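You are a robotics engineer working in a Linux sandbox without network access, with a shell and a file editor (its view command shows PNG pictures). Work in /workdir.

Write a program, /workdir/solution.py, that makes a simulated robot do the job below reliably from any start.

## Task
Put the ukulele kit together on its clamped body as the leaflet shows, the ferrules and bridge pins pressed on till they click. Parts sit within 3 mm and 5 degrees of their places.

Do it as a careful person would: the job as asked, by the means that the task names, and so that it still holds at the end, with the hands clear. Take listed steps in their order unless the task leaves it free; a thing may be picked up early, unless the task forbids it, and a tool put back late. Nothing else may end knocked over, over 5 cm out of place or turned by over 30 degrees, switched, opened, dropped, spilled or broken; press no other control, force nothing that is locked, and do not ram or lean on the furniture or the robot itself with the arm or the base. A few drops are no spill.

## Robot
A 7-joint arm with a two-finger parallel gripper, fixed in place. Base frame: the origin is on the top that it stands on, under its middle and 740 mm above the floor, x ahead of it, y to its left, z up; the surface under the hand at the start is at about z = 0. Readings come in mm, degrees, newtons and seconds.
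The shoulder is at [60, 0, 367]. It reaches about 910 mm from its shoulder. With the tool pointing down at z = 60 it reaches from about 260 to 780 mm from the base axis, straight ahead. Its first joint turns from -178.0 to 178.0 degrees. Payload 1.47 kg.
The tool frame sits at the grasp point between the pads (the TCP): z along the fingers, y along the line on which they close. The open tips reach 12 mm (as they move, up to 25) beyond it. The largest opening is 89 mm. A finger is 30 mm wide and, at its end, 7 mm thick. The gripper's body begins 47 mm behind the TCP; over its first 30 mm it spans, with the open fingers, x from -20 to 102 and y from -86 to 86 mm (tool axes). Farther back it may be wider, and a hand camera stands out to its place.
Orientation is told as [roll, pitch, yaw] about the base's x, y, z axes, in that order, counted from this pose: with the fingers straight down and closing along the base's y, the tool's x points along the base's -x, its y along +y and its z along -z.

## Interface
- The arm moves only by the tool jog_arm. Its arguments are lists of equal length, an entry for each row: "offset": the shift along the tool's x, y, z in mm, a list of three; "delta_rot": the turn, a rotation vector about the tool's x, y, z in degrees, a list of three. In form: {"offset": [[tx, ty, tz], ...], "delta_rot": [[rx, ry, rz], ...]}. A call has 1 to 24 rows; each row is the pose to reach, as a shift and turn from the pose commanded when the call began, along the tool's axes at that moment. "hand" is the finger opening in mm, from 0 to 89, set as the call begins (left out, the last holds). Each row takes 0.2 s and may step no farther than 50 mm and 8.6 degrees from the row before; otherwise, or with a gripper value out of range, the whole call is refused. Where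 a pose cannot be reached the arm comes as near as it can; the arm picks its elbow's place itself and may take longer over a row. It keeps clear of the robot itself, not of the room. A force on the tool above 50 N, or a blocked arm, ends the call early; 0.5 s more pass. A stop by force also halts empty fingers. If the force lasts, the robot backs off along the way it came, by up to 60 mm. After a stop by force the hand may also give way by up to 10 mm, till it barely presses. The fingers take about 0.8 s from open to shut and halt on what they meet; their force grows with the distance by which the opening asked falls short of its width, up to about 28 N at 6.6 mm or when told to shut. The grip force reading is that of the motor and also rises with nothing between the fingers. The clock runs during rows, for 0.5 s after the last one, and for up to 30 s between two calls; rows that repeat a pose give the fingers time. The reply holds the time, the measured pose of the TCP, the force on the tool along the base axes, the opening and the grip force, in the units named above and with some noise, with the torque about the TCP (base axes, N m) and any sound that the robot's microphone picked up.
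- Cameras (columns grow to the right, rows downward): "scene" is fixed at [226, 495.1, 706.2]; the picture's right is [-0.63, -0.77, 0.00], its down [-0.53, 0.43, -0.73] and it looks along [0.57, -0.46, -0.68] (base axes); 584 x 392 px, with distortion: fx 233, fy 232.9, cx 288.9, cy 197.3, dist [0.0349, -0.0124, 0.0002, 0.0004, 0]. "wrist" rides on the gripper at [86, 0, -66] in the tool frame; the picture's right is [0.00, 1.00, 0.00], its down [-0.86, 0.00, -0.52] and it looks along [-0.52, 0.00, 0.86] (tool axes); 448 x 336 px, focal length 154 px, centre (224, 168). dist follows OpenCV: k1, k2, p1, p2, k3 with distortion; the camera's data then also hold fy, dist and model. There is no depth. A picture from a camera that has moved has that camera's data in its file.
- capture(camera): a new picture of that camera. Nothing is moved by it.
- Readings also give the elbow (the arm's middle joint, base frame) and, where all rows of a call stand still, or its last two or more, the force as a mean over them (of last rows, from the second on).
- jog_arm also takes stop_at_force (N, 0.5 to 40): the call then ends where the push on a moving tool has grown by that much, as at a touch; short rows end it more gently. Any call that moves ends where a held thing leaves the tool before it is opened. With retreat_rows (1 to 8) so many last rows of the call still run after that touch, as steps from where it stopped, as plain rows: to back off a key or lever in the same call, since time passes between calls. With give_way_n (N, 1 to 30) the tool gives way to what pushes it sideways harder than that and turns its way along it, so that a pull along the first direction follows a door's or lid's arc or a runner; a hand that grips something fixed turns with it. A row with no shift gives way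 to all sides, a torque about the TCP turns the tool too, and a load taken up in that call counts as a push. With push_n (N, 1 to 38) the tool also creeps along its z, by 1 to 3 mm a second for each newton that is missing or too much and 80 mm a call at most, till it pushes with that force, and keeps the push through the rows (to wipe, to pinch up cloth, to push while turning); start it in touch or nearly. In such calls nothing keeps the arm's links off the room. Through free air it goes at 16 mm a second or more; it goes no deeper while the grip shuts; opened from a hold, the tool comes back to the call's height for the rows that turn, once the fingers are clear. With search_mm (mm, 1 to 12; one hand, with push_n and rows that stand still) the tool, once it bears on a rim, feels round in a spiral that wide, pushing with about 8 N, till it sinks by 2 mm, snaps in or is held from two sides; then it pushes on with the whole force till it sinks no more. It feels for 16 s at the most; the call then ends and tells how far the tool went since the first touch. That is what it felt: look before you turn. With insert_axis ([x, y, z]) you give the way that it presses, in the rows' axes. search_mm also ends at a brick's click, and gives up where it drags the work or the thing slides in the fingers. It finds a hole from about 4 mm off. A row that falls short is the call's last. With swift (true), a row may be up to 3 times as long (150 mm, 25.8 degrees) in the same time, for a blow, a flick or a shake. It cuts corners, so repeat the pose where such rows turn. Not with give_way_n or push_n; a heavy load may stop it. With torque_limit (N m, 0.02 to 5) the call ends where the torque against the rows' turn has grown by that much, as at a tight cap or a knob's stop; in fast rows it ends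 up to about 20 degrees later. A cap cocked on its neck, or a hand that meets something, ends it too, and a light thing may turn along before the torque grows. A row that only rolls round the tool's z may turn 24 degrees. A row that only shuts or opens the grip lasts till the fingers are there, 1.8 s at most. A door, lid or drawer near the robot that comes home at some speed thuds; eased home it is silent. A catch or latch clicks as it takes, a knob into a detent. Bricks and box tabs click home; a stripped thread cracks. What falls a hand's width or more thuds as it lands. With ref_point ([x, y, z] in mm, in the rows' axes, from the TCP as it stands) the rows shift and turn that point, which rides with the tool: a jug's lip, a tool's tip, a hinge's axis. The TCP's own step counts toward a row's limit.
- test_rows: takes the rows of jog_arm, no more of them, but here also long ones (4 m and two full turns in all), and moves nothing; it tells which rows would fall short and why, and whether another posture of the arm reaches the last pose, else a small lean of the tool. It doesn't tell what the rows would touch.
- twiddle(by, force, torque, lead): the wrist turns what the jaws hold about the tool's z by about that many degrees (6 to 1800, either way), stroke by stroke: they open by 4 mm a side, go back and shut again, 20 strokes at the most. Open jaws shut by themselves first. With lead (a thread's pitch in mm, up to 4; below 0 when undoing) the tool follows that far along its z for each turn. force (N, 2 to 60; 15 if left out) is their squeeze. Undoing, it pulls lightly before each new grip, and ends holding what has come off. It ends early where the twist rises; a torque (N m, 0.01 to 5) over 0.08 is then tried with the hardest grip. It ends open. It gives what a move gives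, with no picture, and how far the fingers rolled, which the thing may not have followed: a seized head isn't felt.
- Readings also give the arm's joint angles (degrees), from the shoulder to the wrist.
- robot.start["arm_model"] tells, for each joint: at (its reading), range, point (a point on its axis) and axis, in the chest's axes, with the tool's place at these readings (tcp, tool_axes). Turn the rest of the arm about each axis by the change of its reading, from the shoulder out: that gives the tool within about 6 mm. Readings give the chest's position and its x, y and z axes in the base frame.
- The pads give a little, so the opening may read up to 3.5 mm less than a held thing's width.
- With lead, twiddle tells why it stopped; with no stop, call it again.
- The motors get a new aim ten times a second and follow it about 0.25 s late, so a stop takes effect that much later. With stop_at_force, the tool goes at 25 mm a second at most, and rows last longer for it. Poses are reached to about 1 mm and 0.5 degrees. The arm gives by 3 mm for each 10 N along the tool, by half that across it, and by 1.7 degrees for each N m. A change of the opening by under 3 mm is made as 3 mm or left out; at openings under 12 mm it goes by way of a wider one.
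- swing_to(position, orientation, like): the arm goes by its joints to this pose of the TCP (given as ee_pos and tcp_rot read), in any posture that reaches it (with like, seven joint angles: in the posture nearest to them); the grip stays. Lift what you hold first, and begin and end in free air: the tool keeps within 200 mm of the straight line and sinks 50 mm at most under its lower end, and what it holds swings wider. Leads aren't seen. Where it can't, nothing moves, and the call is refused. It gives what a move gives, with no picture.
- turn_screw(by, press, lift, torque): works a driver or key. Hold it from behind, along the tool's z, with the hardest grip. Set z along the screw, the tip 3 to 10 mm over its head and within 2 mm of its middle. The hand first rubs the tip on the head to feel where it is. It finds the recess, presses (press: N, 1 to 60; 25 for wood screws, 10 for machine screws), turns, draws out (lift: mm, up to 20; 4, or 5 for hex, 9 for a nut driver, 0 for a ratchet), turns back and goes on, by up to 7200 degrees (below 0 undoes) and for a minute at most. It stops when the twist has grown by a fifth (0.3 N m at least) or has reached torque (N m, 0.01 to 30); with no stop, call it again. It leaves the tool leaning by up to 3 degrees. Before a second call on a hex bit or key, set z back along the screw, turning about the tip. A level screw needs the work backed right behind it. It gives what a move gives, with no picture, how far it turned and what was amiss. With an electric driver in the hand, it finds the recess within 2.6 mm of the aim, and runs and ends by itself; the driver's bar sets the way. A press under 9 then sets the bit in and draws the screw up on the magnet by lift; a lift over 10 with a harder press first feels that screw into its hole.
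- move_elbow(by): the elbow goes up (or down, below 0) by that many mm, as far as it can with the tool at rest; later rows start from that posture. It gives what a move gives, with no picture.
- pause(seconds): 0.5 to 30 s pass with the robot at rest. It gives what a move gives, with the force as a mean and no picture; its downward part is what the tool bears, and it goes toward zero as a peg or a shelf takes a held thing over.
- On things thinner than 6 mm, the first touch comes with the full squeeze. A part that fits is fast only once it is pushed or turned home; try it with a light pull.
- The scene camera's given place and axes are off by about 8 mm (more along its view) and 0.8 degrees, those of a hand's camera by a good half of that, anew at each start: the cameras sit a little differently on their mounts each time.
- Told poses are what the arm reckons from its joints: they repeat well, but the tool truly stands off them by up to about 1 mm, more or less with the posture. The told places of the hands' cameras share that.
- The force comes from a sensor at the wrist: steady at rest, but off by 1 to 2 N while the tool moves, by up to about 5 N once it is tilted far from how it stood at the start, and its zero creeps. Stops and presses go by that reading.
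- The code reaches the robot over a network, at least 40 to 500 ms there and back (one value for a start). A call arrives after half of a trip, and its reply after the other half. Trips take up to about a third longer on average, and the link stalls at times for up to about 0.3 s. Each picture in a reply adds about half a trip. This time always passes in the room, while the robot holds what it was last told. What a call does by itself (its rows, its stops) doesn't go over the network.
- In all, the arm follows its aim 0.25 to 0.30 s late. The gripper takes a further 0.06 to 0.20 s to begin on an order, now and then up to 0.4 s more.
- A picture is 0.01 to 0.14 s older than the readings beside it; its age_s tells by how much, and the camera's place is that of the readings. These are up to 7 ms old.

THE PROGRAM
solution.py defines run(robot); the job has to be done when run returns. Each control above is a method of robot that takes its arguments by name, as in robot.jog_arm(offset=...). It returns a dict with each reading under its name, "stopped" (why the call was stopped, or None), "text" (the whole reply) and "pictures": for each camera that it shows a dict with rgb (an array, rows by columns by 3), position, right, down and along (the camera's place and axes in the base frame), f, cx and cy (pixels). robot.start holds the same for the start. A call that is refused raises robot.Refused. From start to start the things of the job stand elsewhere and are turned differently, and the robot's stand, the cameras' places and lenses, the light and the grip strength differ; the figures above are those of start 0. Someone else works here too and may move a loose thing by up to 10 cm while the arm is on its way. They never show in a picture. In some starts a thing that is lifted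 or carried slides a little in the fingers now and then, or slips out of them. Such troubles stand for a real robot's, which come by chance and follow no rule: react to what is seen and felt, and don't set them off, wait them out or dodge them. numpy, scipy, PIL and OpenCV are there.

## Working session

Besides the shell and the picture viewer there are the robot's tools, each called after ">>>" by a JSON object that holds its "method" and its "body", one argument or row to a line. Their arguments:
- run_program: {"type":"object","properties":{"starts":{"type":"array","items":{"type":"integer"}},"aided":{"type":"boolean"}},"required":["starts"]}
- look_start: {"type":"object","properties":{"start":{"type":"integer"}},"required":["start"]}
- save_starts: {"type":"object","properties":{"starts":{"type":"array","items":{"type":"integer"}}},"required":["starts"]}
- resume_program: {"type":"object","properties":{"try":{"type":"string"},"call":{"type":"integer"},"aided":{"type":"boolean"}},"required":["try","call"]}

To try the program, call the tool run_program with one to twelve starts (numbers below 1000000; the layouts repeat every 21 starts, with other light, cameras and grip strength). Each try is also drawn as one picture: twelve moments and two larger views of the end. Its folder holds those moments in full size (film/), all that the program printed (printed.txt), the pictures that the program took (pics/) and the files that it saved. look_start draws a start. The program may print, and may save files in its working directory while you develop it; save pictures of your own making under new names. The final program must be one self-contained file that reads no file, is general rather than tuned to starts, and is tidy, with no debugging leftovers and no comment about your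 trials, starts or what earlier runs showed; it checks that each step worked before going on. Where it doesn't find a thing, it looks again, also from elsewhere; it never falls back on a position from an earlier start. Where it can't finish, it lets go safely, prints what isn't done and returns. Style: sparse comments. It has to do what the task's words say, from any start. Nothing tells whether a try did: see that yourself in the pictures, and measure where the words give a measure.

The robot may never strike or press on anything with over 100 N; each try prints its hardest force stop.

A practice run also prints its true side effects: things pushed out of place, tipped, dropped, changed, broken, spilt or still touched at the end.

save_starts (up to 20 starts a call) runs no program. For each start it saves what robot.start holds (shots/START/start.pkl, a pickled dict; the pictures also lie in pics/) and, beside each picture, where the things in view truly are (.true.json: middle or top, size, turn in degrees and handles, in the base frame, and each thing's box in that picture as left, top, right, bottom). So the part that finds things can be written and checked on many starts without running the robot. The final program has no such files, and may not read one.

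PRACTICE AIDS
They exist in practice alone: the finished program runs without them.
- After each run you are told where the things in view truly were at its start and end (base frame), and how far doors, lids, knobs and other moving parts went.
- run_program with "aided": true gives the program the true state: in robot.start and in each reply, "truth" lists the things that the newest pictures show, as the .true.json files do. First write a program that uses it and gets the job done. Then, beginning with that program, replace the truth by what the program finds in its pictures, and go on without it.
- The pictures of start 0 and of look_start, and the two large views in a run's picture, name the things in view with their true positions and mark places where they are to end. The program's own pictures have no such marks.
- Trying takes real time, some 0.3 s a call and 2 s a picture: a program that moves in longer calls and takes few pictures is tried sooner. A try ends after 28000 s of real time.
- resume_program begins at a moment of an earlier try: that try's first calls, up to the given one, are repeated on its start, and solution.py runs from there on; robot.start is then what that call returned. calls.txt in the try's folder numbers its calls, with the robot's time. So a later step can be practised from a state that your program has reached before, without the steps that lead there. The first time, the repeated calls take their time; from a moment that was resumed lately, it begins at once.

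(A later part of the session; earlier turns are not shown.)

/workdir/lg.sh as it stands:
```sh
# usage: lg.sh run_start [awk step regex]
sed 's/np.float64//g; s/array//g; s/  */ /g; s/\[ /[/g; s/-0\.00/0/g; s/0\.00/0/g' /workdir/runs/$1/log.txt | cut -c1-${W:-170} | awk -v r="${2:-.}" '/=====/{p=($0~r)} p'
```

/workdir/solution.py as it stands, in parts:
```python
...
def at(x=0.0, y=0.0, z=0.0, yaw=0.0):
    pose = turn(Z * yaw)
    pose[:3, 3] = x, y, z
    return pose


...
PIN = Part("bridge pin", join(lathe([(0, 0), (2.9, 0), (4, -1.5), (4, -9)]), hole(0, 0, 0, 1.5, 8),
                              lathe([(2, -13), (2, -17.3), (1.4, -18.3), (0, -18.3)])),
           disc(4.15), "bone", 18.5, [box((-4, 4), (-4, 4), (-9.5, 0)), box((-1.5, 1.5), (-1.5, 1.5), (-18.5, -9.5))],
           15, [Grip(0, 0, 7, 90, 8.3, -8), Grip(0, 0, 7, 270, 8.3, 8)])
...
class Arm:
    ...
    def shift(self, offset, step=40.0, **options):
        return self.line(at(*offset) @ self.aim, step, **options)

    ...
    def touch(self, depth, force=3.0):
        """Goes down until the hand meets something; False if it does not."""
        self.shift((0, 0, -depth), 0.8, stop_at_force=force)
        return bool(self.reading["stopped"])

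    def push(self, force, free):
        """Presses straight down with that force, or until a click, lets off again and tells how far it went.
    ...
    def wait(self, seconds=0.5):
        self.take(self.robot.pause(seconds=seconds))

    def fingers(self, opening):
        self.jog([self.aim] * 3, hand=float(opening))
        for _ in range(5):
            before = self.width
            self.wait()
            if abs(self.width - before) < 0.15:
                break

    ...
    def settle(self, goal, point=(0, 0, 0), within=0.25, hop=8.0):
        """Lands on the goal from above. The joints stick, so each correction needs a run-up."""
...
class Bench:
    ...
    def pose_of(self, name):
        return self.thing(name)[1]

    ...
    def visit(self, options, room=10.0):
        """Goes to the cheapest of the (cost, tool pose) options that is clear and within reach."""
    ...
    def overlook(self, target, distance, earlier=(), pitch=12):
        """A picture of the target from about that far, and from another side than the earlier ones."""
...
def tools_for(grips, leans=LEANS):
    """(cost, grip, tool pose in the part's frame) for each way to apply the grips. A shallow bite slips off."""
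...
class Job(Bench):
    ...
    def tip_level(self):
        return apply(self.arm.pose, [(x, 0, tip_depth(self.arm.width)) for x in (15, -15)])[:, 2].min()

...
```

>>> {"method": "run_program", "body": {
  "starts": [99,100,101,102,103,105,106,107,108,109,110,111]
}}

```text
start 99: the program ran to its end; ended at 1548 s after 942 calls; force stops 0; side effects: none; picture: runs/035_start99/film.png
truly, at the start (base frame, mm): ukulele neck middle [652.0, 115.0, 31.0], turned -134.0 degrees; fretboard middle [360.0, 163.0, 15.0], turned -101.0 degrees; bridge middle [505.0, 273.0, 5.0], turned -72.0 degrees; carved rosette middle [577.0, 235.0, 6.0], turned -132.0 degrees; bone nut middle [220.0, -361.0, 18.0], turned -37.0 degrees; bone saddle middle [251.0, -384.0, 19.0], turned -37.0 degrees; bridge pin middle [111.0, -253.0, 14.0], turned -127.0 degrees; brass ferrule middle [172.0, -299.0, 18.0], turned -127.0 degrees; brass ferrule middle [147.0, -331.0, 18.0], turned -127.0 degrees; brass ferrule middle [200.0, -321.0, 18.0], turned -127.0 degrees; brass ferrule middle [176.0, -353.0, 18.0], turned -127.0 degrees; parts holder middle [174.0, -326.0, 8.0], turned -127.0 degrees; mug middle [234.0, -643.0, 48.0], turned -45.0 degrees; leaflet middle [566.0, -248.0, 133.0], turned -133.0 degrees
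truly, at the end (base frame, mm): ukulele neck middle [453.0, 58.0, 51.0], turned -135.0 degrees; fretboard middle [402.0, 7.0, 69.0], turned -135.0 degrees; bridge middle [227.0, -169.0, 71.0], turned -135.0 degrees; carved rosette middle [303.0, -93.0, 65.0], turned -165.0 degrees; bone nut middle [479.0, 82.0, 71.0], turned -135.0 degrees; bone saddle middle [232.0, -164.0, 76.0], turned -135.0 degrees; brass ferrule middle [553.0, 134.0, 64.0], turned -43.0 degrees; brass ferrule middle [528.0, 158.0, 64.0], turned -34.0 degrees; brass ferrule middle [523.0, 104.0, 64.0], turned -38.0 degrees; brass ferrule middle [499.0, 128.0, 64.0], turned -49.0 degrees; neck rest middle [650.0, 113.0, 14.0], turned -134.0 degrees; fretboard rest middle [360.0, 164.0, 6.0], turned -101.0 degrees
bridge - the bridge is not where it was
The ukulele is put together.

start 100: the program ran to its end; ended at 1190 s after 852 calls; force stops 0; side effects: none; picture: runs/035_start100/film.png
truly, at the start (base frame, mm): ukulele neck middle [647.0, -385.0, 31.0], turned -176.0 degrees; fretboard middle [495.0, -94.0, 15.0], turned -177.0 degrees; bridge middle [733.0, -53.0, 5.0], turned -57.0 degrees; carved rosette middle [682.0, -167.0, 6.0], turned 174.0 degrees; bone nut middle [91.0, -433.0, 18.0], turned -66.0 degrees; bone saddle middle [106.0, -468.0, 19.0], turned -66.0 degrees; bridge pin middle [47.0, -286.0, 14.0], turned -156.0 degrees; brass ferrule middle [78.0, -356.0, 18.0], turned -156.0 degrees; bridge pin middle [11.0, -303.0, 14.0], turned -156.0 degrees; brass ferrule middle [42.0, -372.0, 18.0], turned -156.0 degrees; bridge pin middle [62.0, -319.0, 14.0], turned -156.0 degrees; brass ferrule middle [93.0, -389.0, 18.0], turned -156.0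 degrees; bridge pin middle [25.0, -336.0, 14.0], turned -156.0 degrees; brass ferrule middle [56.0, -405.0, 18.0], turned -156.0 degrees; fretboard rest middle [497.0, -93.0, 6.0], turned -177.0 degrees; parts holder middle [67.0, -380.0, 8.0], turned -156.0 degrees
truly, at the end (base frame, mm): ukulele neck middle [561.0, -280.0, 51.0], turned 180.0 degrees; fretboard middle [489.0, -280.0, 69.0], turned -180.0 degrees; bridge middle [240.0, -280.0, 71.0], turned 180.0 degrees; carved rosette middle [348.0, -280.0, 65.0], turned 150.0 degrees; bone nut middle [596.0, -280.0, 71.0], turned 180.0 degrees; bone saddle middle [248.0, -280.0, 76.0], turned -180.0 degrees; bridge pin middle [234.0, -273.0, 77.0], turned -120.0 degrees; brass ferrule middle [684.0, -297.0, 64.0], turned -86.0 degrees; brass ferrule middle [685.0, -263.0, 64.0], turned -94.0 degrees; brass ferrule middle [642.0, -297.0, 64.0], turned -105.0 degrees; brass ferrule middle [643.0, -263.0, 64.0], turned -94.0 degrees; neck rest middle [644.0, -385.0, 14.0], turned -176.0 degrees; fretboard rest middle [497.0, -94.0, 6.0], turned -177.0 degrees; leaflet middle [515.0, -576.0, 133.0], turned -179.0 degrees
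The ukulele is put together.

start 101: the program ran to its end; ended at 1314 s after 889 calls; force stops 0; side effects: none; picture: runs/035_start101/film.png
truly, at the start (base frame, mm): ukulele neck middle [561.0, 24.0, 31.0], turned -128.0 degrees; fretboard middle [333.0, 76.0, 15.0], turned -137.0 degrees; bridge middle [318.0, 214.0, 5.0], turned -40.0 degrees; carved rosette middle [440.0, 200.0, 6.0], turned -157.0 degrees; bone nut middle [105.0, -429.0, 18.0], turned -53.0 degrees; bone saddle middle [128.0, -459.0, 19.0], turned -53.0 degrees; bridge pin middle [30.0, -295.0, 14.0], turned -143.0 degrees; brass ferrule middle [75.0, -356.0, 18.0], turned -143.0 degrees; bridge pin middle [-2.0, -319.0, 14.0], turned -143.0 degrees; brass ferrule middle [43.0, -380.0, 18.0], turned -143.0 degrees; brass ferrule middle [97.0, -385.0, 18.0], turned -143.0 degrees; brass ferrule middle [65.0, -409.0, 18.0], turned -143.0 degrees; parts holder middle [70.0, -383.0, 8.0], turned -143.0 degrees; mug middle [163.0, -714.0, 48.0], turned -45.0 degrees; leaflet middle [497.0, -335.0, 133.0], turned -130.0 degrees
truly, at the end (base frame, mm): ukulele neck middle [383.0, -14.0, 51.0], turned -135.0 degrees; fretboard middle [331.0, -65.0, 69.0], turned -135.0 degrees; bridge middle [156.0, -240.0, 71.0], turned -134.0 degrees; carved rosette middle [232.0, -164.0, 65.0], turned 135.0 degrees; bone nut middle [408.0, 12.0, 71.0], turned -135.0 degrees; bone saddle middle [161.0, -234.0, 76.0], turned -135.0 degrees; brass ferrule middle [482.0, 61.0, 64.0], turned -37.0 degrees; bridge pin middle [136.0, -230.0, 77.0], turned -120.0 degrees; brass ferrule middle [458.0, 85.0, 64.0], turned -53.0 degrees; brass ferrule middle [453.0, 32.0, 64.0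], turned -55.0 degrees; brass ferrule middle [429.0, 56.0, 64.0], turned -52.0 degrees; neck rest middle [559.0, 22.0, 14.0], turned -128.0 degrees; fretboard rest middle [334.0, 77.0, 6.0], turned -137.0 degrees; leaflet middle [497.0, -335.0, 133.0], turned -130.0 degrees
The ukulele is put together.

start 102: the program ran to its end; ended at 1448 s after 889 calls; force stops 0; side effects: none; picture: runs/035_start102/film.png
truly, at the start (base frame, mm): ukulele neck middle [654.0, 96.0, 31.0], turned -132.0 degrees; fretboard middle [306.0, 157.0, 15.0], turned -146.0 degrees; bridge middle [443.0, 266.0, 5.0], turned -39.0 degrees; carved rosette middle [613.0, 278.0, 6.0], turned -144.0 degrees; bone nut middle [131.0, -388.0, 18.0], turned -71.0 degrees; bone saddle middle [144.0, -424.0, 19.0], turned -71.0 degrees
truly, at the end (base frame, mm): ukulele neck middle [453.0, 56.0, 51.0], turned -135.0 degrees; fretboard middle [402.0, 5.0, 69.0], turned -135.0 degrees; bridge middle [227.0, -169.0, 71.0], turned -135.0 degrees; carved rosette middle [302.0, -93.0, 65.0], turned 164.0 degrees; bone nut middle [477.0, 82.0, 71.0], turned -135.0 degrees; bone saddle middle [232.0, -163.0, 76.0], turned -135.0 degrees; brass ferrule middle [552.0, 132.0, 64.0], turned -60.0 degrees; brass ferrule middle [528.0, 156.0, 64.0], turned -60.0 degrees; brass ferrule middle [522.0, 102.0, 64.0], turned -75.0 degrees; brass ferrule middle [498.0, 126.0, 64.0], turned -66.0 degrees; neck rest middle [652.0, 94.0, 14.0], turned -132.0 degrees; fretboard rest middle [308.0, 158.0, 6.0], turned -146.0 degrees
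bridge - it slipped out of the fingers
The ukulele is put together.

start 103: the program ran to its end; ended at 1356 s after 897 calls; force stops 0; side effects: none; picture: runs/035_start103/film.png
truly, at the start (base frame, mm): ukulele neck middle [395.0, 390.0, 31.0], turned -93.0 degrees; fretboard middle [174.0, 249.0, 15.0], turned -95.0 degrees; bridge middle [62.0, 357.0, 5.0], turned 29.0 degrees; carved rosette middle [204.0, 477.0, 6.0], turned -110.0 degrees; bone nut middle [280.0, -274.0, 18.0], turned -23.0 degrees; bone saddle middle [315.0, -289.0, 19.0], turned -23.0 degrees; leaflet middle [602.0, 226.0, 133.0], turned -92.0 degrees; parts holder middle [226.0, -251.0, 8.0], turned -113.0 degrees; mug middle [620.0, -390.0, 48.0], turned 0.0 degrees
truly, at the end (base frame, mm): ukulele neck middle [280.0, 260.0, 51.0], turned -90.0 degrees; fretboard middle [280.0, 188.0, 69.0], turned -90.0 degrees; bridge middle [280.0, -59.0, 71.0], turned -90.0 degrees; carved rosette middle [280.0, 48.0, 65.0], turned 179.0 degrees; bone nut middle [280.0, 296.0, 71.0], turned -90.0 degrees; bone saddle middle [281.0, -51.0, 76.0], turned -90.0 degrees; brass ferrule middle [297.0, 384.0, 64.0], turned -2.0 degrees; brass ferrule middle [263.0, 384.0, 64.0], turned 16.0 degrees; brass ferrule middle [297.0, 342.0, 64.0], turned -9.0 degrees; brass ferrule middle [263.0, 342.0, 64.0], turned 17.0 degrees; fretboard rest middle [174.0, 250.0, 6.0], turned -95.0 degrees; neck rest middle [395.0, 388.0, 14.0], turned -93.0 degrees; leaflet middle [602.0, 226.0, 133.0], turned -92.0 degrees
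The ukulele is put together.

start 105: the program ran to its end; ended at 1257 s after 858 calls; force stops 0; side effects: none; picture: runs/035_start105/film.png
truly, at the start (base frame, mm): ukulele neck middle [593.0, 31.0, 31.0], turned -135.0 degrees; fretboard middle [272.0, 150.0, 15.0], turned -111.0 degrees; bridge middle [432.0, 358.0, 5.0], turned -69.0 degrees; carved rosette middle [611.0, 213.0, 6.0], turned -114.0 degrees; bone nut middle [224.0, -408.0, 18.0], turned -59.0 degrees; bone saddle middle [244.0, -441.0, 19.0], turned -59.0 degrees; bridge pin middle [162.0, -268.0, 14.0], turned -149.0 degrees; brass ferrule middle [202.0, -333.0, 18.0], turned -149.0 degrees; brass ferrule middle [168.0, -354.0, 18.0], turned -149.0 degrees; brass ferrule middle [220.0, -364.0, 18.0], turned -149.0 degrees; brass ferrule middle [186.0, -385.0, 18.0], turned -149.0 degrees; leaflet middle [582.0, -235.0, 133.0], turned -130.0 degrees; parts holder middle [194.0, -359.0, 8.0], turned -149.0 degrees; mug middle [234.0, -643.0, 48.0], turned -45.0 degrees
truly, at the end (base frame, mm): ukulele neck middle [452.0, 57.0, 51.0], turned -135.0 degrees; fretboard middle [401.0, 6.0, 69.0], turned -135.0 degrees; bridge middle [227.0, -169.0, 71.0], turned -135.0 degrees; carved rosette middle [303.0, -93.0, 65.0], turned -135.0 degrees; bone nut middle [477.0, 82.0, 71.0], turned -135.0 degrees; bone saddle middle [232.0, -164.0, 76.0], turned -135.0 degrees; brass ferrule middle [551.0, 133.0, 64.0], turned -52.0 degrees; brass ferrule middle [527.0, 157.0, 64.0], turned -59.0 degrees; brass ferrule middle [522.0, 103.0, 64.0], turned -68.0 degrees; brass ferrule middle [498.0, 127.0, 64.0], turned -52.0 degrees; neck rest middle [591.0, 30.0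, 14.0], turned -135.0 degrees; fretboard rest middle [273.0, 151.0, 6.0], turned -111.0 degrees
The ukulele is put together.

start 106: the program ran to its end; ended at 2025 s after 1136 calls; force stops 0; side effects: none; picture: runs/035_start106/film.png
truly, at the start (base frame, mm): ukulele neck middle [661.0, 104.0, 31.0], turned -141.0 degrees; fretboard middle [244.0, 131.0, 15.0], turned -124.0 degrees; bridge middle [429.0, 299.0, 5.0], turned -47.0 degrees; carved rosette middle [578.0, 287.0, 6.0], turned -171.0 degrees; bone nut middle [171.0, -396.0, 18.0], turned -58.0 degrees; bone saddle middle [191.0, -428.0, 19.0], turned -58.0 degrees; brass ferrule middle [147.0, -321.0, 18.0], turned -148.0 degrees; bridge pin middle [126.0, -287.0, 14.0], turned -148.0 degrees; brass ferrule middle [166.0, -351.0, 18.0], turned -148.0 degrees; brass ferrule middle [132.0, -373.0, 18.0], turned -148.0 degrees; parts holder middle [140.0, -347.0, 8.0], turned -148.0 degrees
truly, at the end (base frame, mm): ukulele neck middle [452.0, 57.0, 51.0], turned -135.0 degrees; fretboard middle [402.0, 5.0, 69.0], turned -135.0 degrees; bridge middle [227.0, -169.0, 71.0], turned -135.0 degrees; carved rosette middle [302.0, -94.0, 65.0], turned 135.0 degrees; bone nut middle [477.0, 82.0, 71.0], turned -135.0 degrees; bone saddle middle [232.0, -163.0, 76.0], turned -134.0 degrees; brass ferrule middle [552.0, 132.0, 64.0], turned -60.0 degrees; brass ferrule middle [528.0, 156.0, 64.0], turned -48.0 degrees; brass ferrule middle [522.0, 103.0, 64.0], turned -65.0 degrees; brass ferrule middle [498.0, 127.0, 64.0], turned -173.0 degrees; neck rest middle [658.0, 102.0, 14.0], turned -141.0 degrees; fretboard rest middle [245.0, 133.0, 6.0], turned -124.0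 degrees; leaflet middle [681.0, -168.0, 133.0], turned -133.0 degrees
ferrule 4 - the ferrule 4 is not in the holder
ferrule 4 - it slipped out of the fingers
The ukulele is put together.

start 107: the program ran to its end; ended at 1417 s after 965 calls; force stops 0; side effects: none; picture: runs/035_start107/film.png
truly, at the start (base frame, mm): ukulele neck middle [398.0, 499.0, 31.0], turned -89.0 degrees; fretboard middle [105.0, 344.0, 15.0], turned -72.0 degrees; bridge middle [112.0, 544.0, 5.0], turned 1.0 degrees; carved rosette middle [184.0, 528.0, 6.0], turned -69.0 degrees; bone nut middle [421.0, -79.0, 18.0], turned 14.0 degrees; bone saddle middle [458.0, -70.0, 19.0], turned 14.0 degrees; brass ferrule middle [342.0, -78.0, 18.0], turned -76.0 degrees; bridge pin middle [278.0, -135.0, 14.0], turned -76.0 degrees; brass ferrule middle [352.0, -116.0, 18.0], turned -76.0 degrees; bridge pin middle [303.0, -87.0, 14.0], turned -76.0 degrees; brass ferrule middle [377.0, -69.0, 18.0], turned -76.0 degrees; bridge pin middle [313.0, -126.0, 14.0], turned -76.0 degrees; brass ferrule middle [387.0, -108.0, 18.0], turned -76.0 degrees; parts holder middle [364.0, -93.0, 8.0], turned -76.0 degrees; leaflet middle [585.0, 309.0, 133.0], turned -94.0 degrees; mug middle [620.0, -290.0, 48.0], turned 0.0 degrees
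truly, at the end (base frame, mm): ukulele neck middle [280.0, 360.0, 51.0], turned -90.0 degrees; fretboard middle [280.0, 288.0, 69.0], turned -90.0 degrees; bridge middle [280.0, 41.0, 71.0], turned -90.0 degrees; carved rosette middle [280.0, 148.0, 65.0], turned -120.0 degrees; bone nut middle [280.0, 395.0, 71.0], turned -90.0 degrees; bone saddle middle [280.0, 48.0, 76.0], turned -91.0 degrees; brass ferrule middle [297.0, 484.0, 64.0], turned 1.0 degrees; bridge pin middle [259.0, 34.0, 77.0], turned -30.0 degrees; brass ferrule middle [263.0, 484.0, 64.0], turned 77.0 degrees; brass ferrule middle [297.0, 442.0, 64.0], turned -8.0 degrees; brass ferrule middle [263.0, 442.0, 64.0], turned 6.0 degrees; neck rest middle [398.0, 496.0, 14.0], turned -89.0 degrees; fretboard rest middle [104.0, 345.0, 6.0], turned -72.0 degrees; leaflet middle [585.0, 309.0, 133.0], turned -94.0 degrees
ferrule 2 - it slipped out of the fingers
fretboard - it slipped out of the fingers
The ukulele is put together.

start 108: the program ran to its end; ended at 1424 s after 827 calls; force stops 0; side effects: none; picture: runs/035_start108/film.png
truly, at the start (base frame, mm): ukulele neck middle [365.0, 373.0, 31.0], turned -89.0 degrees; fretboard middle [189.0, 250.0, 15.0], turned -94.0 degrees; bridge middle [51.0, 444.0, 5.0], turned -18.0 degrees; carved rosette middle [143.0, 438.0, 6.0], turned -57.0 degrees; bone nut middle [425.0, -268.0, 18.0], turned -25.0 degrees; bone saddle middle [459.0, -284.0, 19.0], turned -25.0 degrees; brass ferrule middle [364.0, -218.0, 18.0], turned -115.0 degrees; brass ferrule middle [347.0, -254.0, 18.0], turned -115.0 degrees; brass ferrule middle [397.0, -233.0, 18.0], turned -115.0 degrees; brass ferrule middle [380.0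, -269.0, 18.0], turned -115.0 degrees; leaflet middle [585.0, 216.0, 133.0], turned -85.0 degrees; parts holder middle [372.0, -244.0, 8.0], turned -115.0 degrees
truly, at the end (base frame, mm): ukulele neck middle [280.0, 260.0, 51.0], turned -90.0 degrees; fretboard middle [280.0, 188.0, 69.0], turned -90.0 degrees; bridge middle [280.0, -59.0, 71.0], turned -90.0 degrees; carved rosette middle [280.0, 48.0, 65.0], turned -120.0 degrees; bone nut middle [280.0, 297.0, 71.0], turned -90.0 degrees; bone saddle middle [280.0, -52.0, 76.0], turned -91.0 degrees; brass ferrule middle [298.0, 384.0, 64.0], turned -8.0 degrees; brass ferrule middle [264.0, 384.0, 64.0], turned -7.0 degrees; brass ferrule middle [298.0, 342.0, 64.0], turned -38.0 degrees; brass ferrule middle [264.0, 342.0, 64.0], turned -20.0 degrees; neck rest middle [365.0, 370.0, 14.0], turned -89.0 degrees; fretboard rest middle [189.0, 252.0, 6.0], turned -94.0 degrees; leaflet middle [585.0, 216.0, 133.0], turned -85.0 degrees
The ukulele is put together.

start 109: the program ran to its end; ended at 1265 s after 886 calls; force stops 0; side effects: none; picture: runs/035_start109/film.png
truly, at the start (base frame, mm): ukulele neck middle [383.0, 503.0, 31.0], turned -84.0 degrees; fretboard middle [143.0, 348.0, 15.0], turned -82.0 degrees; bridge middle [97.0, 521.0, 5.0], turned 7.0 degrees; carved rosette middle [247.0, 640.0, 6.0], turned -76.0 degrees; bone nut middle [382.0, -131.0, 18.0], turned 18.0 degrees; bone saddle middle [419.0, -119.0, 19.0], turned 18.0 degrees; bridge pin middle [232.0, -158.0, 14.0], turned -72.0 degrees; brass ferrule middle [304.0, -135.0, 18.0], turned -72.0 degrees; bridge pin middle [244.0, -196.0, 14.0], turned -72.0 degrees; brass ferrule middle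 [316.0, -173.0, 18.0], turned -72.0 degrees; bridge pin middle [266.0, -147.0, 14.0], turned -72.0 degrees; brass ferrule middle [338.0, -124.0, 18.0], turned -72.0 degrees; bridge pin middle [278.0, -185.0, 14.0], turned -72.0 degrees; brass ferrule middle [350.0, -162.0, 18.0], turned -72.0 degrees; leaflet middle [587.0, 186.0, 133.0], turned -98.0 degrees; parts holder middle [327.0, -149.0, 8.0], turned -72.0 degrees
truly, at the end (base frame, mm): ukulele neck middle [280.0, 360.0, 51.0], turned -90.0 degrees; fretboard middle [281.0, 288.0, 69.0], turned -90.0 degrees; bridge middle [280.0, 40.0, 71.0], turned -90.0 degrees; carved rosette middle [281.0, 148.0, 65.0], turned -120.0 degrees; bone nut middle [282.0, 395.0, 71.0], turned -90.0 degrees; bone saddle middle [280.0, 48.0, 76.0], turned -90.0 degrees; brass ferrule middle [297.0, 483.0, 64.0], turned 19.0 degrees; brass ferrule middle [263.0, 484.0, 64.0], turned 27.0 degrees; brass ferrule middle [297.0, 441.0, 64.0], turned 18.0 degrees; brass ferrule middle [263.0, 442.0, 64.0], turned 8.0 degrees; neck rest middle [383.0, 501.0, 14.0], turned -84.0 degrees; fretboard rest middle [143.0, 349.0, 6.0], turned -82.0 degrees
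The ukulele is put together.

start 110: the program ran to its end; ended at 1255 s after 872 calls; force stops 0; side effects: none; picture: runs/035_start110/film.png
truly, at the start (base frame, mm): ukulele neck middle [647.0, -381.0, 31.0], turned 178.0 degrees; fretboard middle [472.0, -101.0, 15.0], turned 172.0 degrees; bridge middle [718.0, -85.0, 5.0], turned -53.0 degrees; carved rosette middle [670.0, -182.0, 6.0], turned -151.0 degrees; bone nut middle [70.0, -389.0, 18.0], turned -89.0 degrees; bone saddle middle [70.0, -427.0, 19.0], turned -89.0 degrees; brass ferrule middle [89.0, -313.0, 18.0], turned -179.0 degrees; brass ferrule middle [49.0, -313.0, 18.0], turned -179.0 degrees; brass ferrule middle [89.0, -349.0, 18.0], turned -179.0 degrees; brass ferrule middle [49.0, -349.0, 18.0], turned -179.0 degrees; parts holder middle [69.0, -331.0, 8.0], turned -179.0 degrees; leaflet middle [490.0, -561.0, 133.0], turned 178.0 degrees
truly, at the end (base frame, mm): ukulele neck middle [561.0, -281.0, 51.0], turned 180.0 degrees; fretboard middle [488.0, -281.0, 69.0], turned 180.0 degrees; bridge middle [241.0, -280.0, 71.0], turned -180.0 degrees; carved rosette middle [348.0, -280.0, 65.0], turned 151.0 degrees; bone nut middle [596.0, -281.0, 71.0], turned 180.0 degrees; bone saddle middle [249.0, -280.0, 76.0], turned 180.0 degrees; brass ferrule middle [684.0, -298.0, 64.0], turned -150.0 degrees; brass ferrule middle [684.0, -264.0, 64.0], turned -106.0 degrees; brass ferrule middle [642.0, -298.0, 64.0], turned -125.0 degrees; brass ferrule middle [642.0, -264.0, 64.0], turned -109.0 degrees; neck rest middle [644.0, -381.0, 14.0], turned 178.0 degrees; leaflet middle [490.0, -561.0, 133.0], turned 178.0 degrees; fretboard rest middle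 [473.0, -101.0, 6.0], turned 172.0 degrees
ferrule 3 - the parts holder is not where it was
The ukulele is put together.

start 111: the program ran to its end; ended at 1242 s after 850 calls; force stops 0; side effects: none; picture: runs/035_start111/film.png
truly, at the start (base frame, mm): ukulele neck middle [371.0, 512.0, 31.0], turned -88.0 degrees; fretboard middle [183.0, 358.0, 15.0], turned -86.0 degrees; bridge middle [96.0, 535.0, 5.0], turned 16.0 degrees; carved rosette middle [196.0, 582.0, 6.0], turned -104.0 degrees; bone nut middle [450.0, -109.0, 18.0], turned 3.0 degrees; bone saddle middle [488.0, -108.0, 19.0], turned 3.0 degrees; bridge pin middle [298.0, -96.0, 14.0], turned -87.0 degrees; brass ferrule middle [373.0, -93.0, 18.0], turned -87.0 degrees; bridge pin middle [299.0, -136.0, 14.0], turned -87.0 degrees; brass ferrule middle [375.0, -133.0, 18.0], turned -87.0 degrees; brass ferrule middle [409.0, -91.0, 18.0], turned -87.0 degrees; bridge pin middle [335.0, -134.0, 14.0], turned -87.0 degrees; brass ferrule middle [411.0, -131.0, 18.0], turned -87.0 degrees; parts holder middle [392.0, -112.0, 8.0], turned -87.0 degrees; mug middle [620.0, -290.0, 48.0], turned 0.0 degrees
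truly, at the end (base frame, mm): ukulele neck middle [281.0, 361.0, 51.0], turned -90.0 degrees; fretboard middle [280.0, 289.0, 69.0], turned -90.0 degrees; bridge middle [280.0, 41.0, 71.0], turned -91.0 degrees; carved rosette middle [280.0, 148.0, 65.0], turned -151.0 degrees; bone nut middle [280.0, 397.0, 71.0], turned -90.0 degrees; bone saddle middle [281.0, 48.0, 76.0], turned -90.0 degrees; brass ferrule middle [298.0, 485.0, 64.0], turned 8.0 degrees; brass ferrule middle [264.0, 485.0, 64.0], turned -9.0 degrees; brass ferrule middle [298.0, 443.0, 64.0], turned -16.0 degrees; brass ferrule middle [264.0, 443.0, 64.0], turned 0.0 degrees; fretboard rest middle [183.0, 359.0, 6.0], turned -86.0 degrees; neck rest middle [371.0, 510.0, 14.0], turned -88.0 degrees; leaflet middle [571.0, 322.0, 133.0], turned -92.0 degrees
The ukulele is put together.
```

```bash
cd /workdir; W=150 sh lg.sh 035_start100 '= bridge pin 2'
```

```text
===== bridge pin 2 901.2
choose 0.0 (0, 0, 7, 90, 8.3, -8, 0, None) 210 [-95.00 331.00 41.00 149.00 0 0] [-58.00 329.00 102.00 148.00 0 0] 
source 1.0 0.68 215 [-0.08 -0.13 -0.24 0 0 -0.02] [67.32 -380.63 12.72]
item 0.74 54 0.73 [-0.07 -0.10 0 0 0 0]
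at [-0.53 -0.06 0.03 -0.20 0 -0.07] [0.80 -0.50 0.20]
closed 8.4 28.3 [0.50 -0.60 0.90]
in hand 0.72 25 [-0.35 -0.20 0 0.03 -0.29 -0.02]
in hand 0.76 25 [-0.24 -0.20 0 0.01 -0.29 -0.01]
socket 0.89 270 [0.07 0.19 0.25] [0.21 -0.65 0.29 0.02 0 0.11]
gauge 0.25 [0.40 -0.30 0.20]
settled [0 0] [0.36 0.04 0 -0.02 0.20 -0.11]
down [-0.34 0.24 7.70 -0.02 0.20 -0.11] [0 -0.20 1.00]
 push 1.2 0.2 [0.10 0] [-0.20 0.60 2.90] 8.4
 push 2.4 0.6 [0.10 0.20] [-0.10 0.10 3.80] 8.4
 push 3.36 0.8 [0.10 0.20] [-0.40 0.50 4.70] 8.4
 push 4.05 1.4 [0 0.10] [-0.30 -0.20 5.70] 8.4
 push 4.65 1.5 [0 0.10] [-0.70 0.20 6.90] 8.4
 push 1.2 0.0 [0 0] [-0.30 1.00 3.50] 8.4
 push 2.4 0.1 [0 0.10] [-0.20 0.70 4.90] 8.4
 push 3.6 0.3 [0 0.20] [-0.30 0 6.20] 8.4
 push 4.8 1.0 [0 0.30] [1.40 1.30 7.00] 8.4
 push 6.0 1.9 [-0.10 0.50] [-0.10 -0.40 9.60] 8.4
 push 7.2 2.2 [-0.10 0.50] [-0.60 0.10 10.70] 8.4
 push 8.4 4.8 [-0.10 0.40] [0.20 -1.40 6.10] 8.4
 !! 961.5 ['heard: snap'] 8.4 [234.4, -278.4, 102.7]
 push 9.6 6.4 [-0.20 0.20] [0.20 0.50 7.40] 8.4
```

View /workdir/runs/035_start100/film.png

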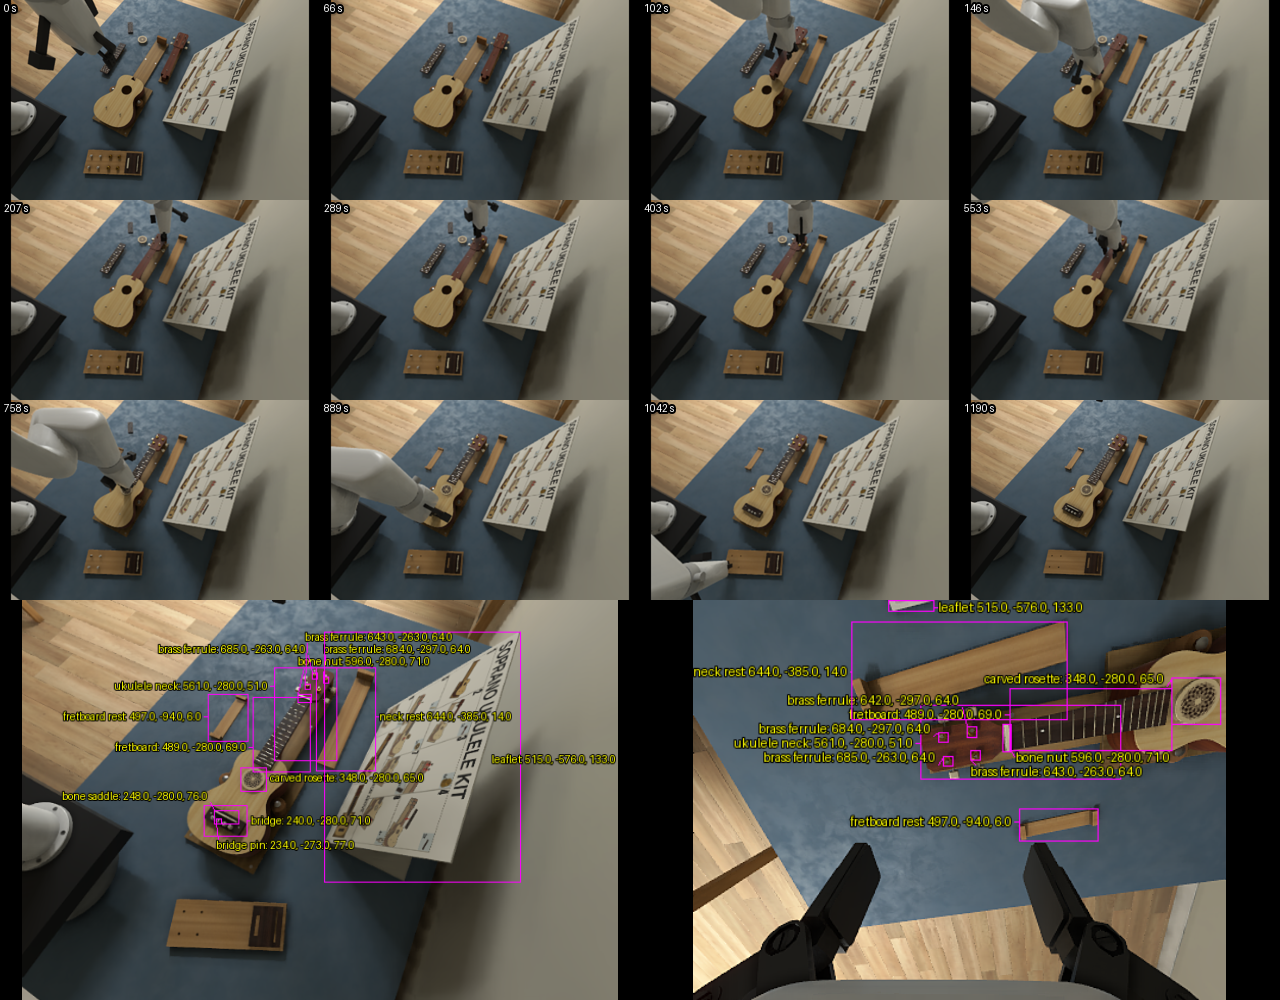

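```bash
cd /workdir && cat build.sh; cat dev_tail.py; cat > exp8.py <<'E'

_secure = Job.secure
def secure(self, step, clicks):
    _secure(self, step, clicks)
    if step.part is not PIN: return
    arm, seat = self.arm, self.pose_of(step.name)
    def truth():
        r = self.robot.capture(camera="wrist")
        print(step.name, [(t.get("middle"), t.get("size")) for t in r.get("truth", []) if "pin" in str(t.get("name")) and t["middle"][2] > 50])
    arm.fingers(89); self.overlook(seat[:3, 3], 130); truth()
    arm.fingers(0)
    hover = at(z=10) @ seat
    self.visit([(cost * 1.5, hover @ tool) for cost, _, tool in tools_for(step.presses)], 0.3)
    arm.settle(arm.aim, (0, 0, 25), 0.35, 5); arm.wait(); free = arm.force
    arm.touch(14); arm.wait()
    print("touch", round(self.tip_level() - seat[2, 3], 2), arm.force - free)
    for force in (8, 18, 30):
        arm.push(force, free); arm.shift((0, 0, 3), 1); arm.touch(8); arm.wait()
        print("after", force, round(self.tip_level() - seat[2, 3], 2), arm.force - free, arm.clicks - clicks)
    arm.shift((0, 0, 45), 9)
    arm.fingers(89); self.overlook(seat[:3, 3], 130); truth()
Job.secure = secure
E
sh build.sh '"bridge","bridge pin 1","bridge pin 2","bridge pin 3"' '' && cat exp8.py >> solution.py
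```

```text
cd /workdir
FILES="src/p1_base.py src/p2_kit.py src/p2b_steps.py src/p3_vision.py src/p4_arm.py src/p5_job.py src/p6_job.py"
if [ "$1" = final ]; then cat $FILES | grep -v '#DEV' > solution.py
else cat $FILES dev_tail.py > solution.py; echo "ONLY = [${1}]" >> solution.py; echo "${2}" >> solution.py; fi
python3 -m py_compile solution.py && wc -l solution.py


import pickle, time
np.set_printoptions(suppress=True, precision=2, linewidth=220, floatmode="fixed")
_kept = [0]
DEV = {}
_log = open('log.txt', 'w')
def note(*a):
    print(*[round(float(x), 2) if isinstance(x, (float, np.floating)) else x for x in a], flush=True, file=_log)
def delta(a, b):
    d = inv(a) @ b
    return np.r_[d[:3, 3], rotvec_of(d)]
def keep(name, views, **more):
    out = []
    for v in views:
        d = {k: x for k, x in v.__dict__.items() if k not in ("light", "rgb", "blockers", "hand", "tones")}
        d["rgb"] = v.rgb.astype(np.uint8); d["blockers"] = [tuple(b) for b in v.blockers]; d["hand"] = [tuple(b) for b in v.hand]
        out.append(d)
    _kept[0] += 1
    pickle.dump(dict(views=out, **more), open(f"k{_kept[0]:03d}_{name.replace(' ', '')}.pkl", "wb"))
def truth_in_hand(arm, held):
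    t = _last.get("truth") or []
    if isinstance(t, dict): t = t.get("things", t)
    p = (arm.pose @ held)[:3, 3]
    near = [x for x in t if np.linalg.norm(np.array(x.get("centre", (0, 0, 0))) - p) < 25]
    return [(x["name"], apply(inv(arm.pose), x["centre"]), x.get("tilt"), x.get("foot_top_z")) for x in near], held[:3, 3]
_last = {}
_listen = Arm.listen
def _l(self, reading):
    if reading.get("pictures"): _last.update(reading)
    return _listen(self, reading)
Arm.listen = _l
DROPS = {}
_rng = np.random.default_rng(int(time.time() * 1000) % 100000)
_pick = Job.pick
def _p(self, name, choice):
    part = self.thing(name)[0]
    _pick(self, name, choice)
    force_drop(self, name, part, DROPS.pop(name, None))
def force_drop(self, name, part, mode):
    arm = self.arm
    if mode == "tumble":
        grid = apply(self.body, [(x, y, -60) for x in range(-450, 401, 20) for y in range(-150, 100, 20)])
        rad = np.hypot(*(grid - SHOULDER)[:, :2].T)
        k = np.argmax(np.where(abs(rad - 450) < 130, box_distance(self.obstacles(), grid), -1))
        tilt = turn(X * 30) if part is NUT else turn(Y * 32)
        self.visit([(0, at(*grid[k][:2], 95, yaw) @ tilt @ DOWN) for yaw in range(0, 360, 20)], 5)
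    elif mode == "carry":
        goal = at(z=40) @ self.seat([s for s in leaflet() if s.name == name][0]) @ inv(self.held)
        rows = arcs(arm.route(goal, self.obstacles(), self.points()))
        k = int(_rng.uniform(0, 0.9) * len(rows))
        arm.jog(rows[:k + 1])
    if mode:
        note("DEV drop", mode, arm.pose[:3, 3])
        arm.grasp = None; arm.fingers(min(89, arm.width + 6)); arm.grasp = 200; arm.wait()
Job.pick = _p
def truth_near(p):
    t = _last.get("truth") or []
    return [(x["name"], x["centre"], x.get("yaw"), x.get("tilt")) for x in t if np.linalg.norm(np.array(x.get("centre", (0, 0, 0))) - p) < 32 and x["name"][:4] in ("bras", "brid", "bone")]
def truth_neck(seat):
    t = _last.get("truth") or []
    return [(x["centre"], x.get("yaw")) for x in t if x["name"] == "ukulele neck"]
2189 solution.py
```

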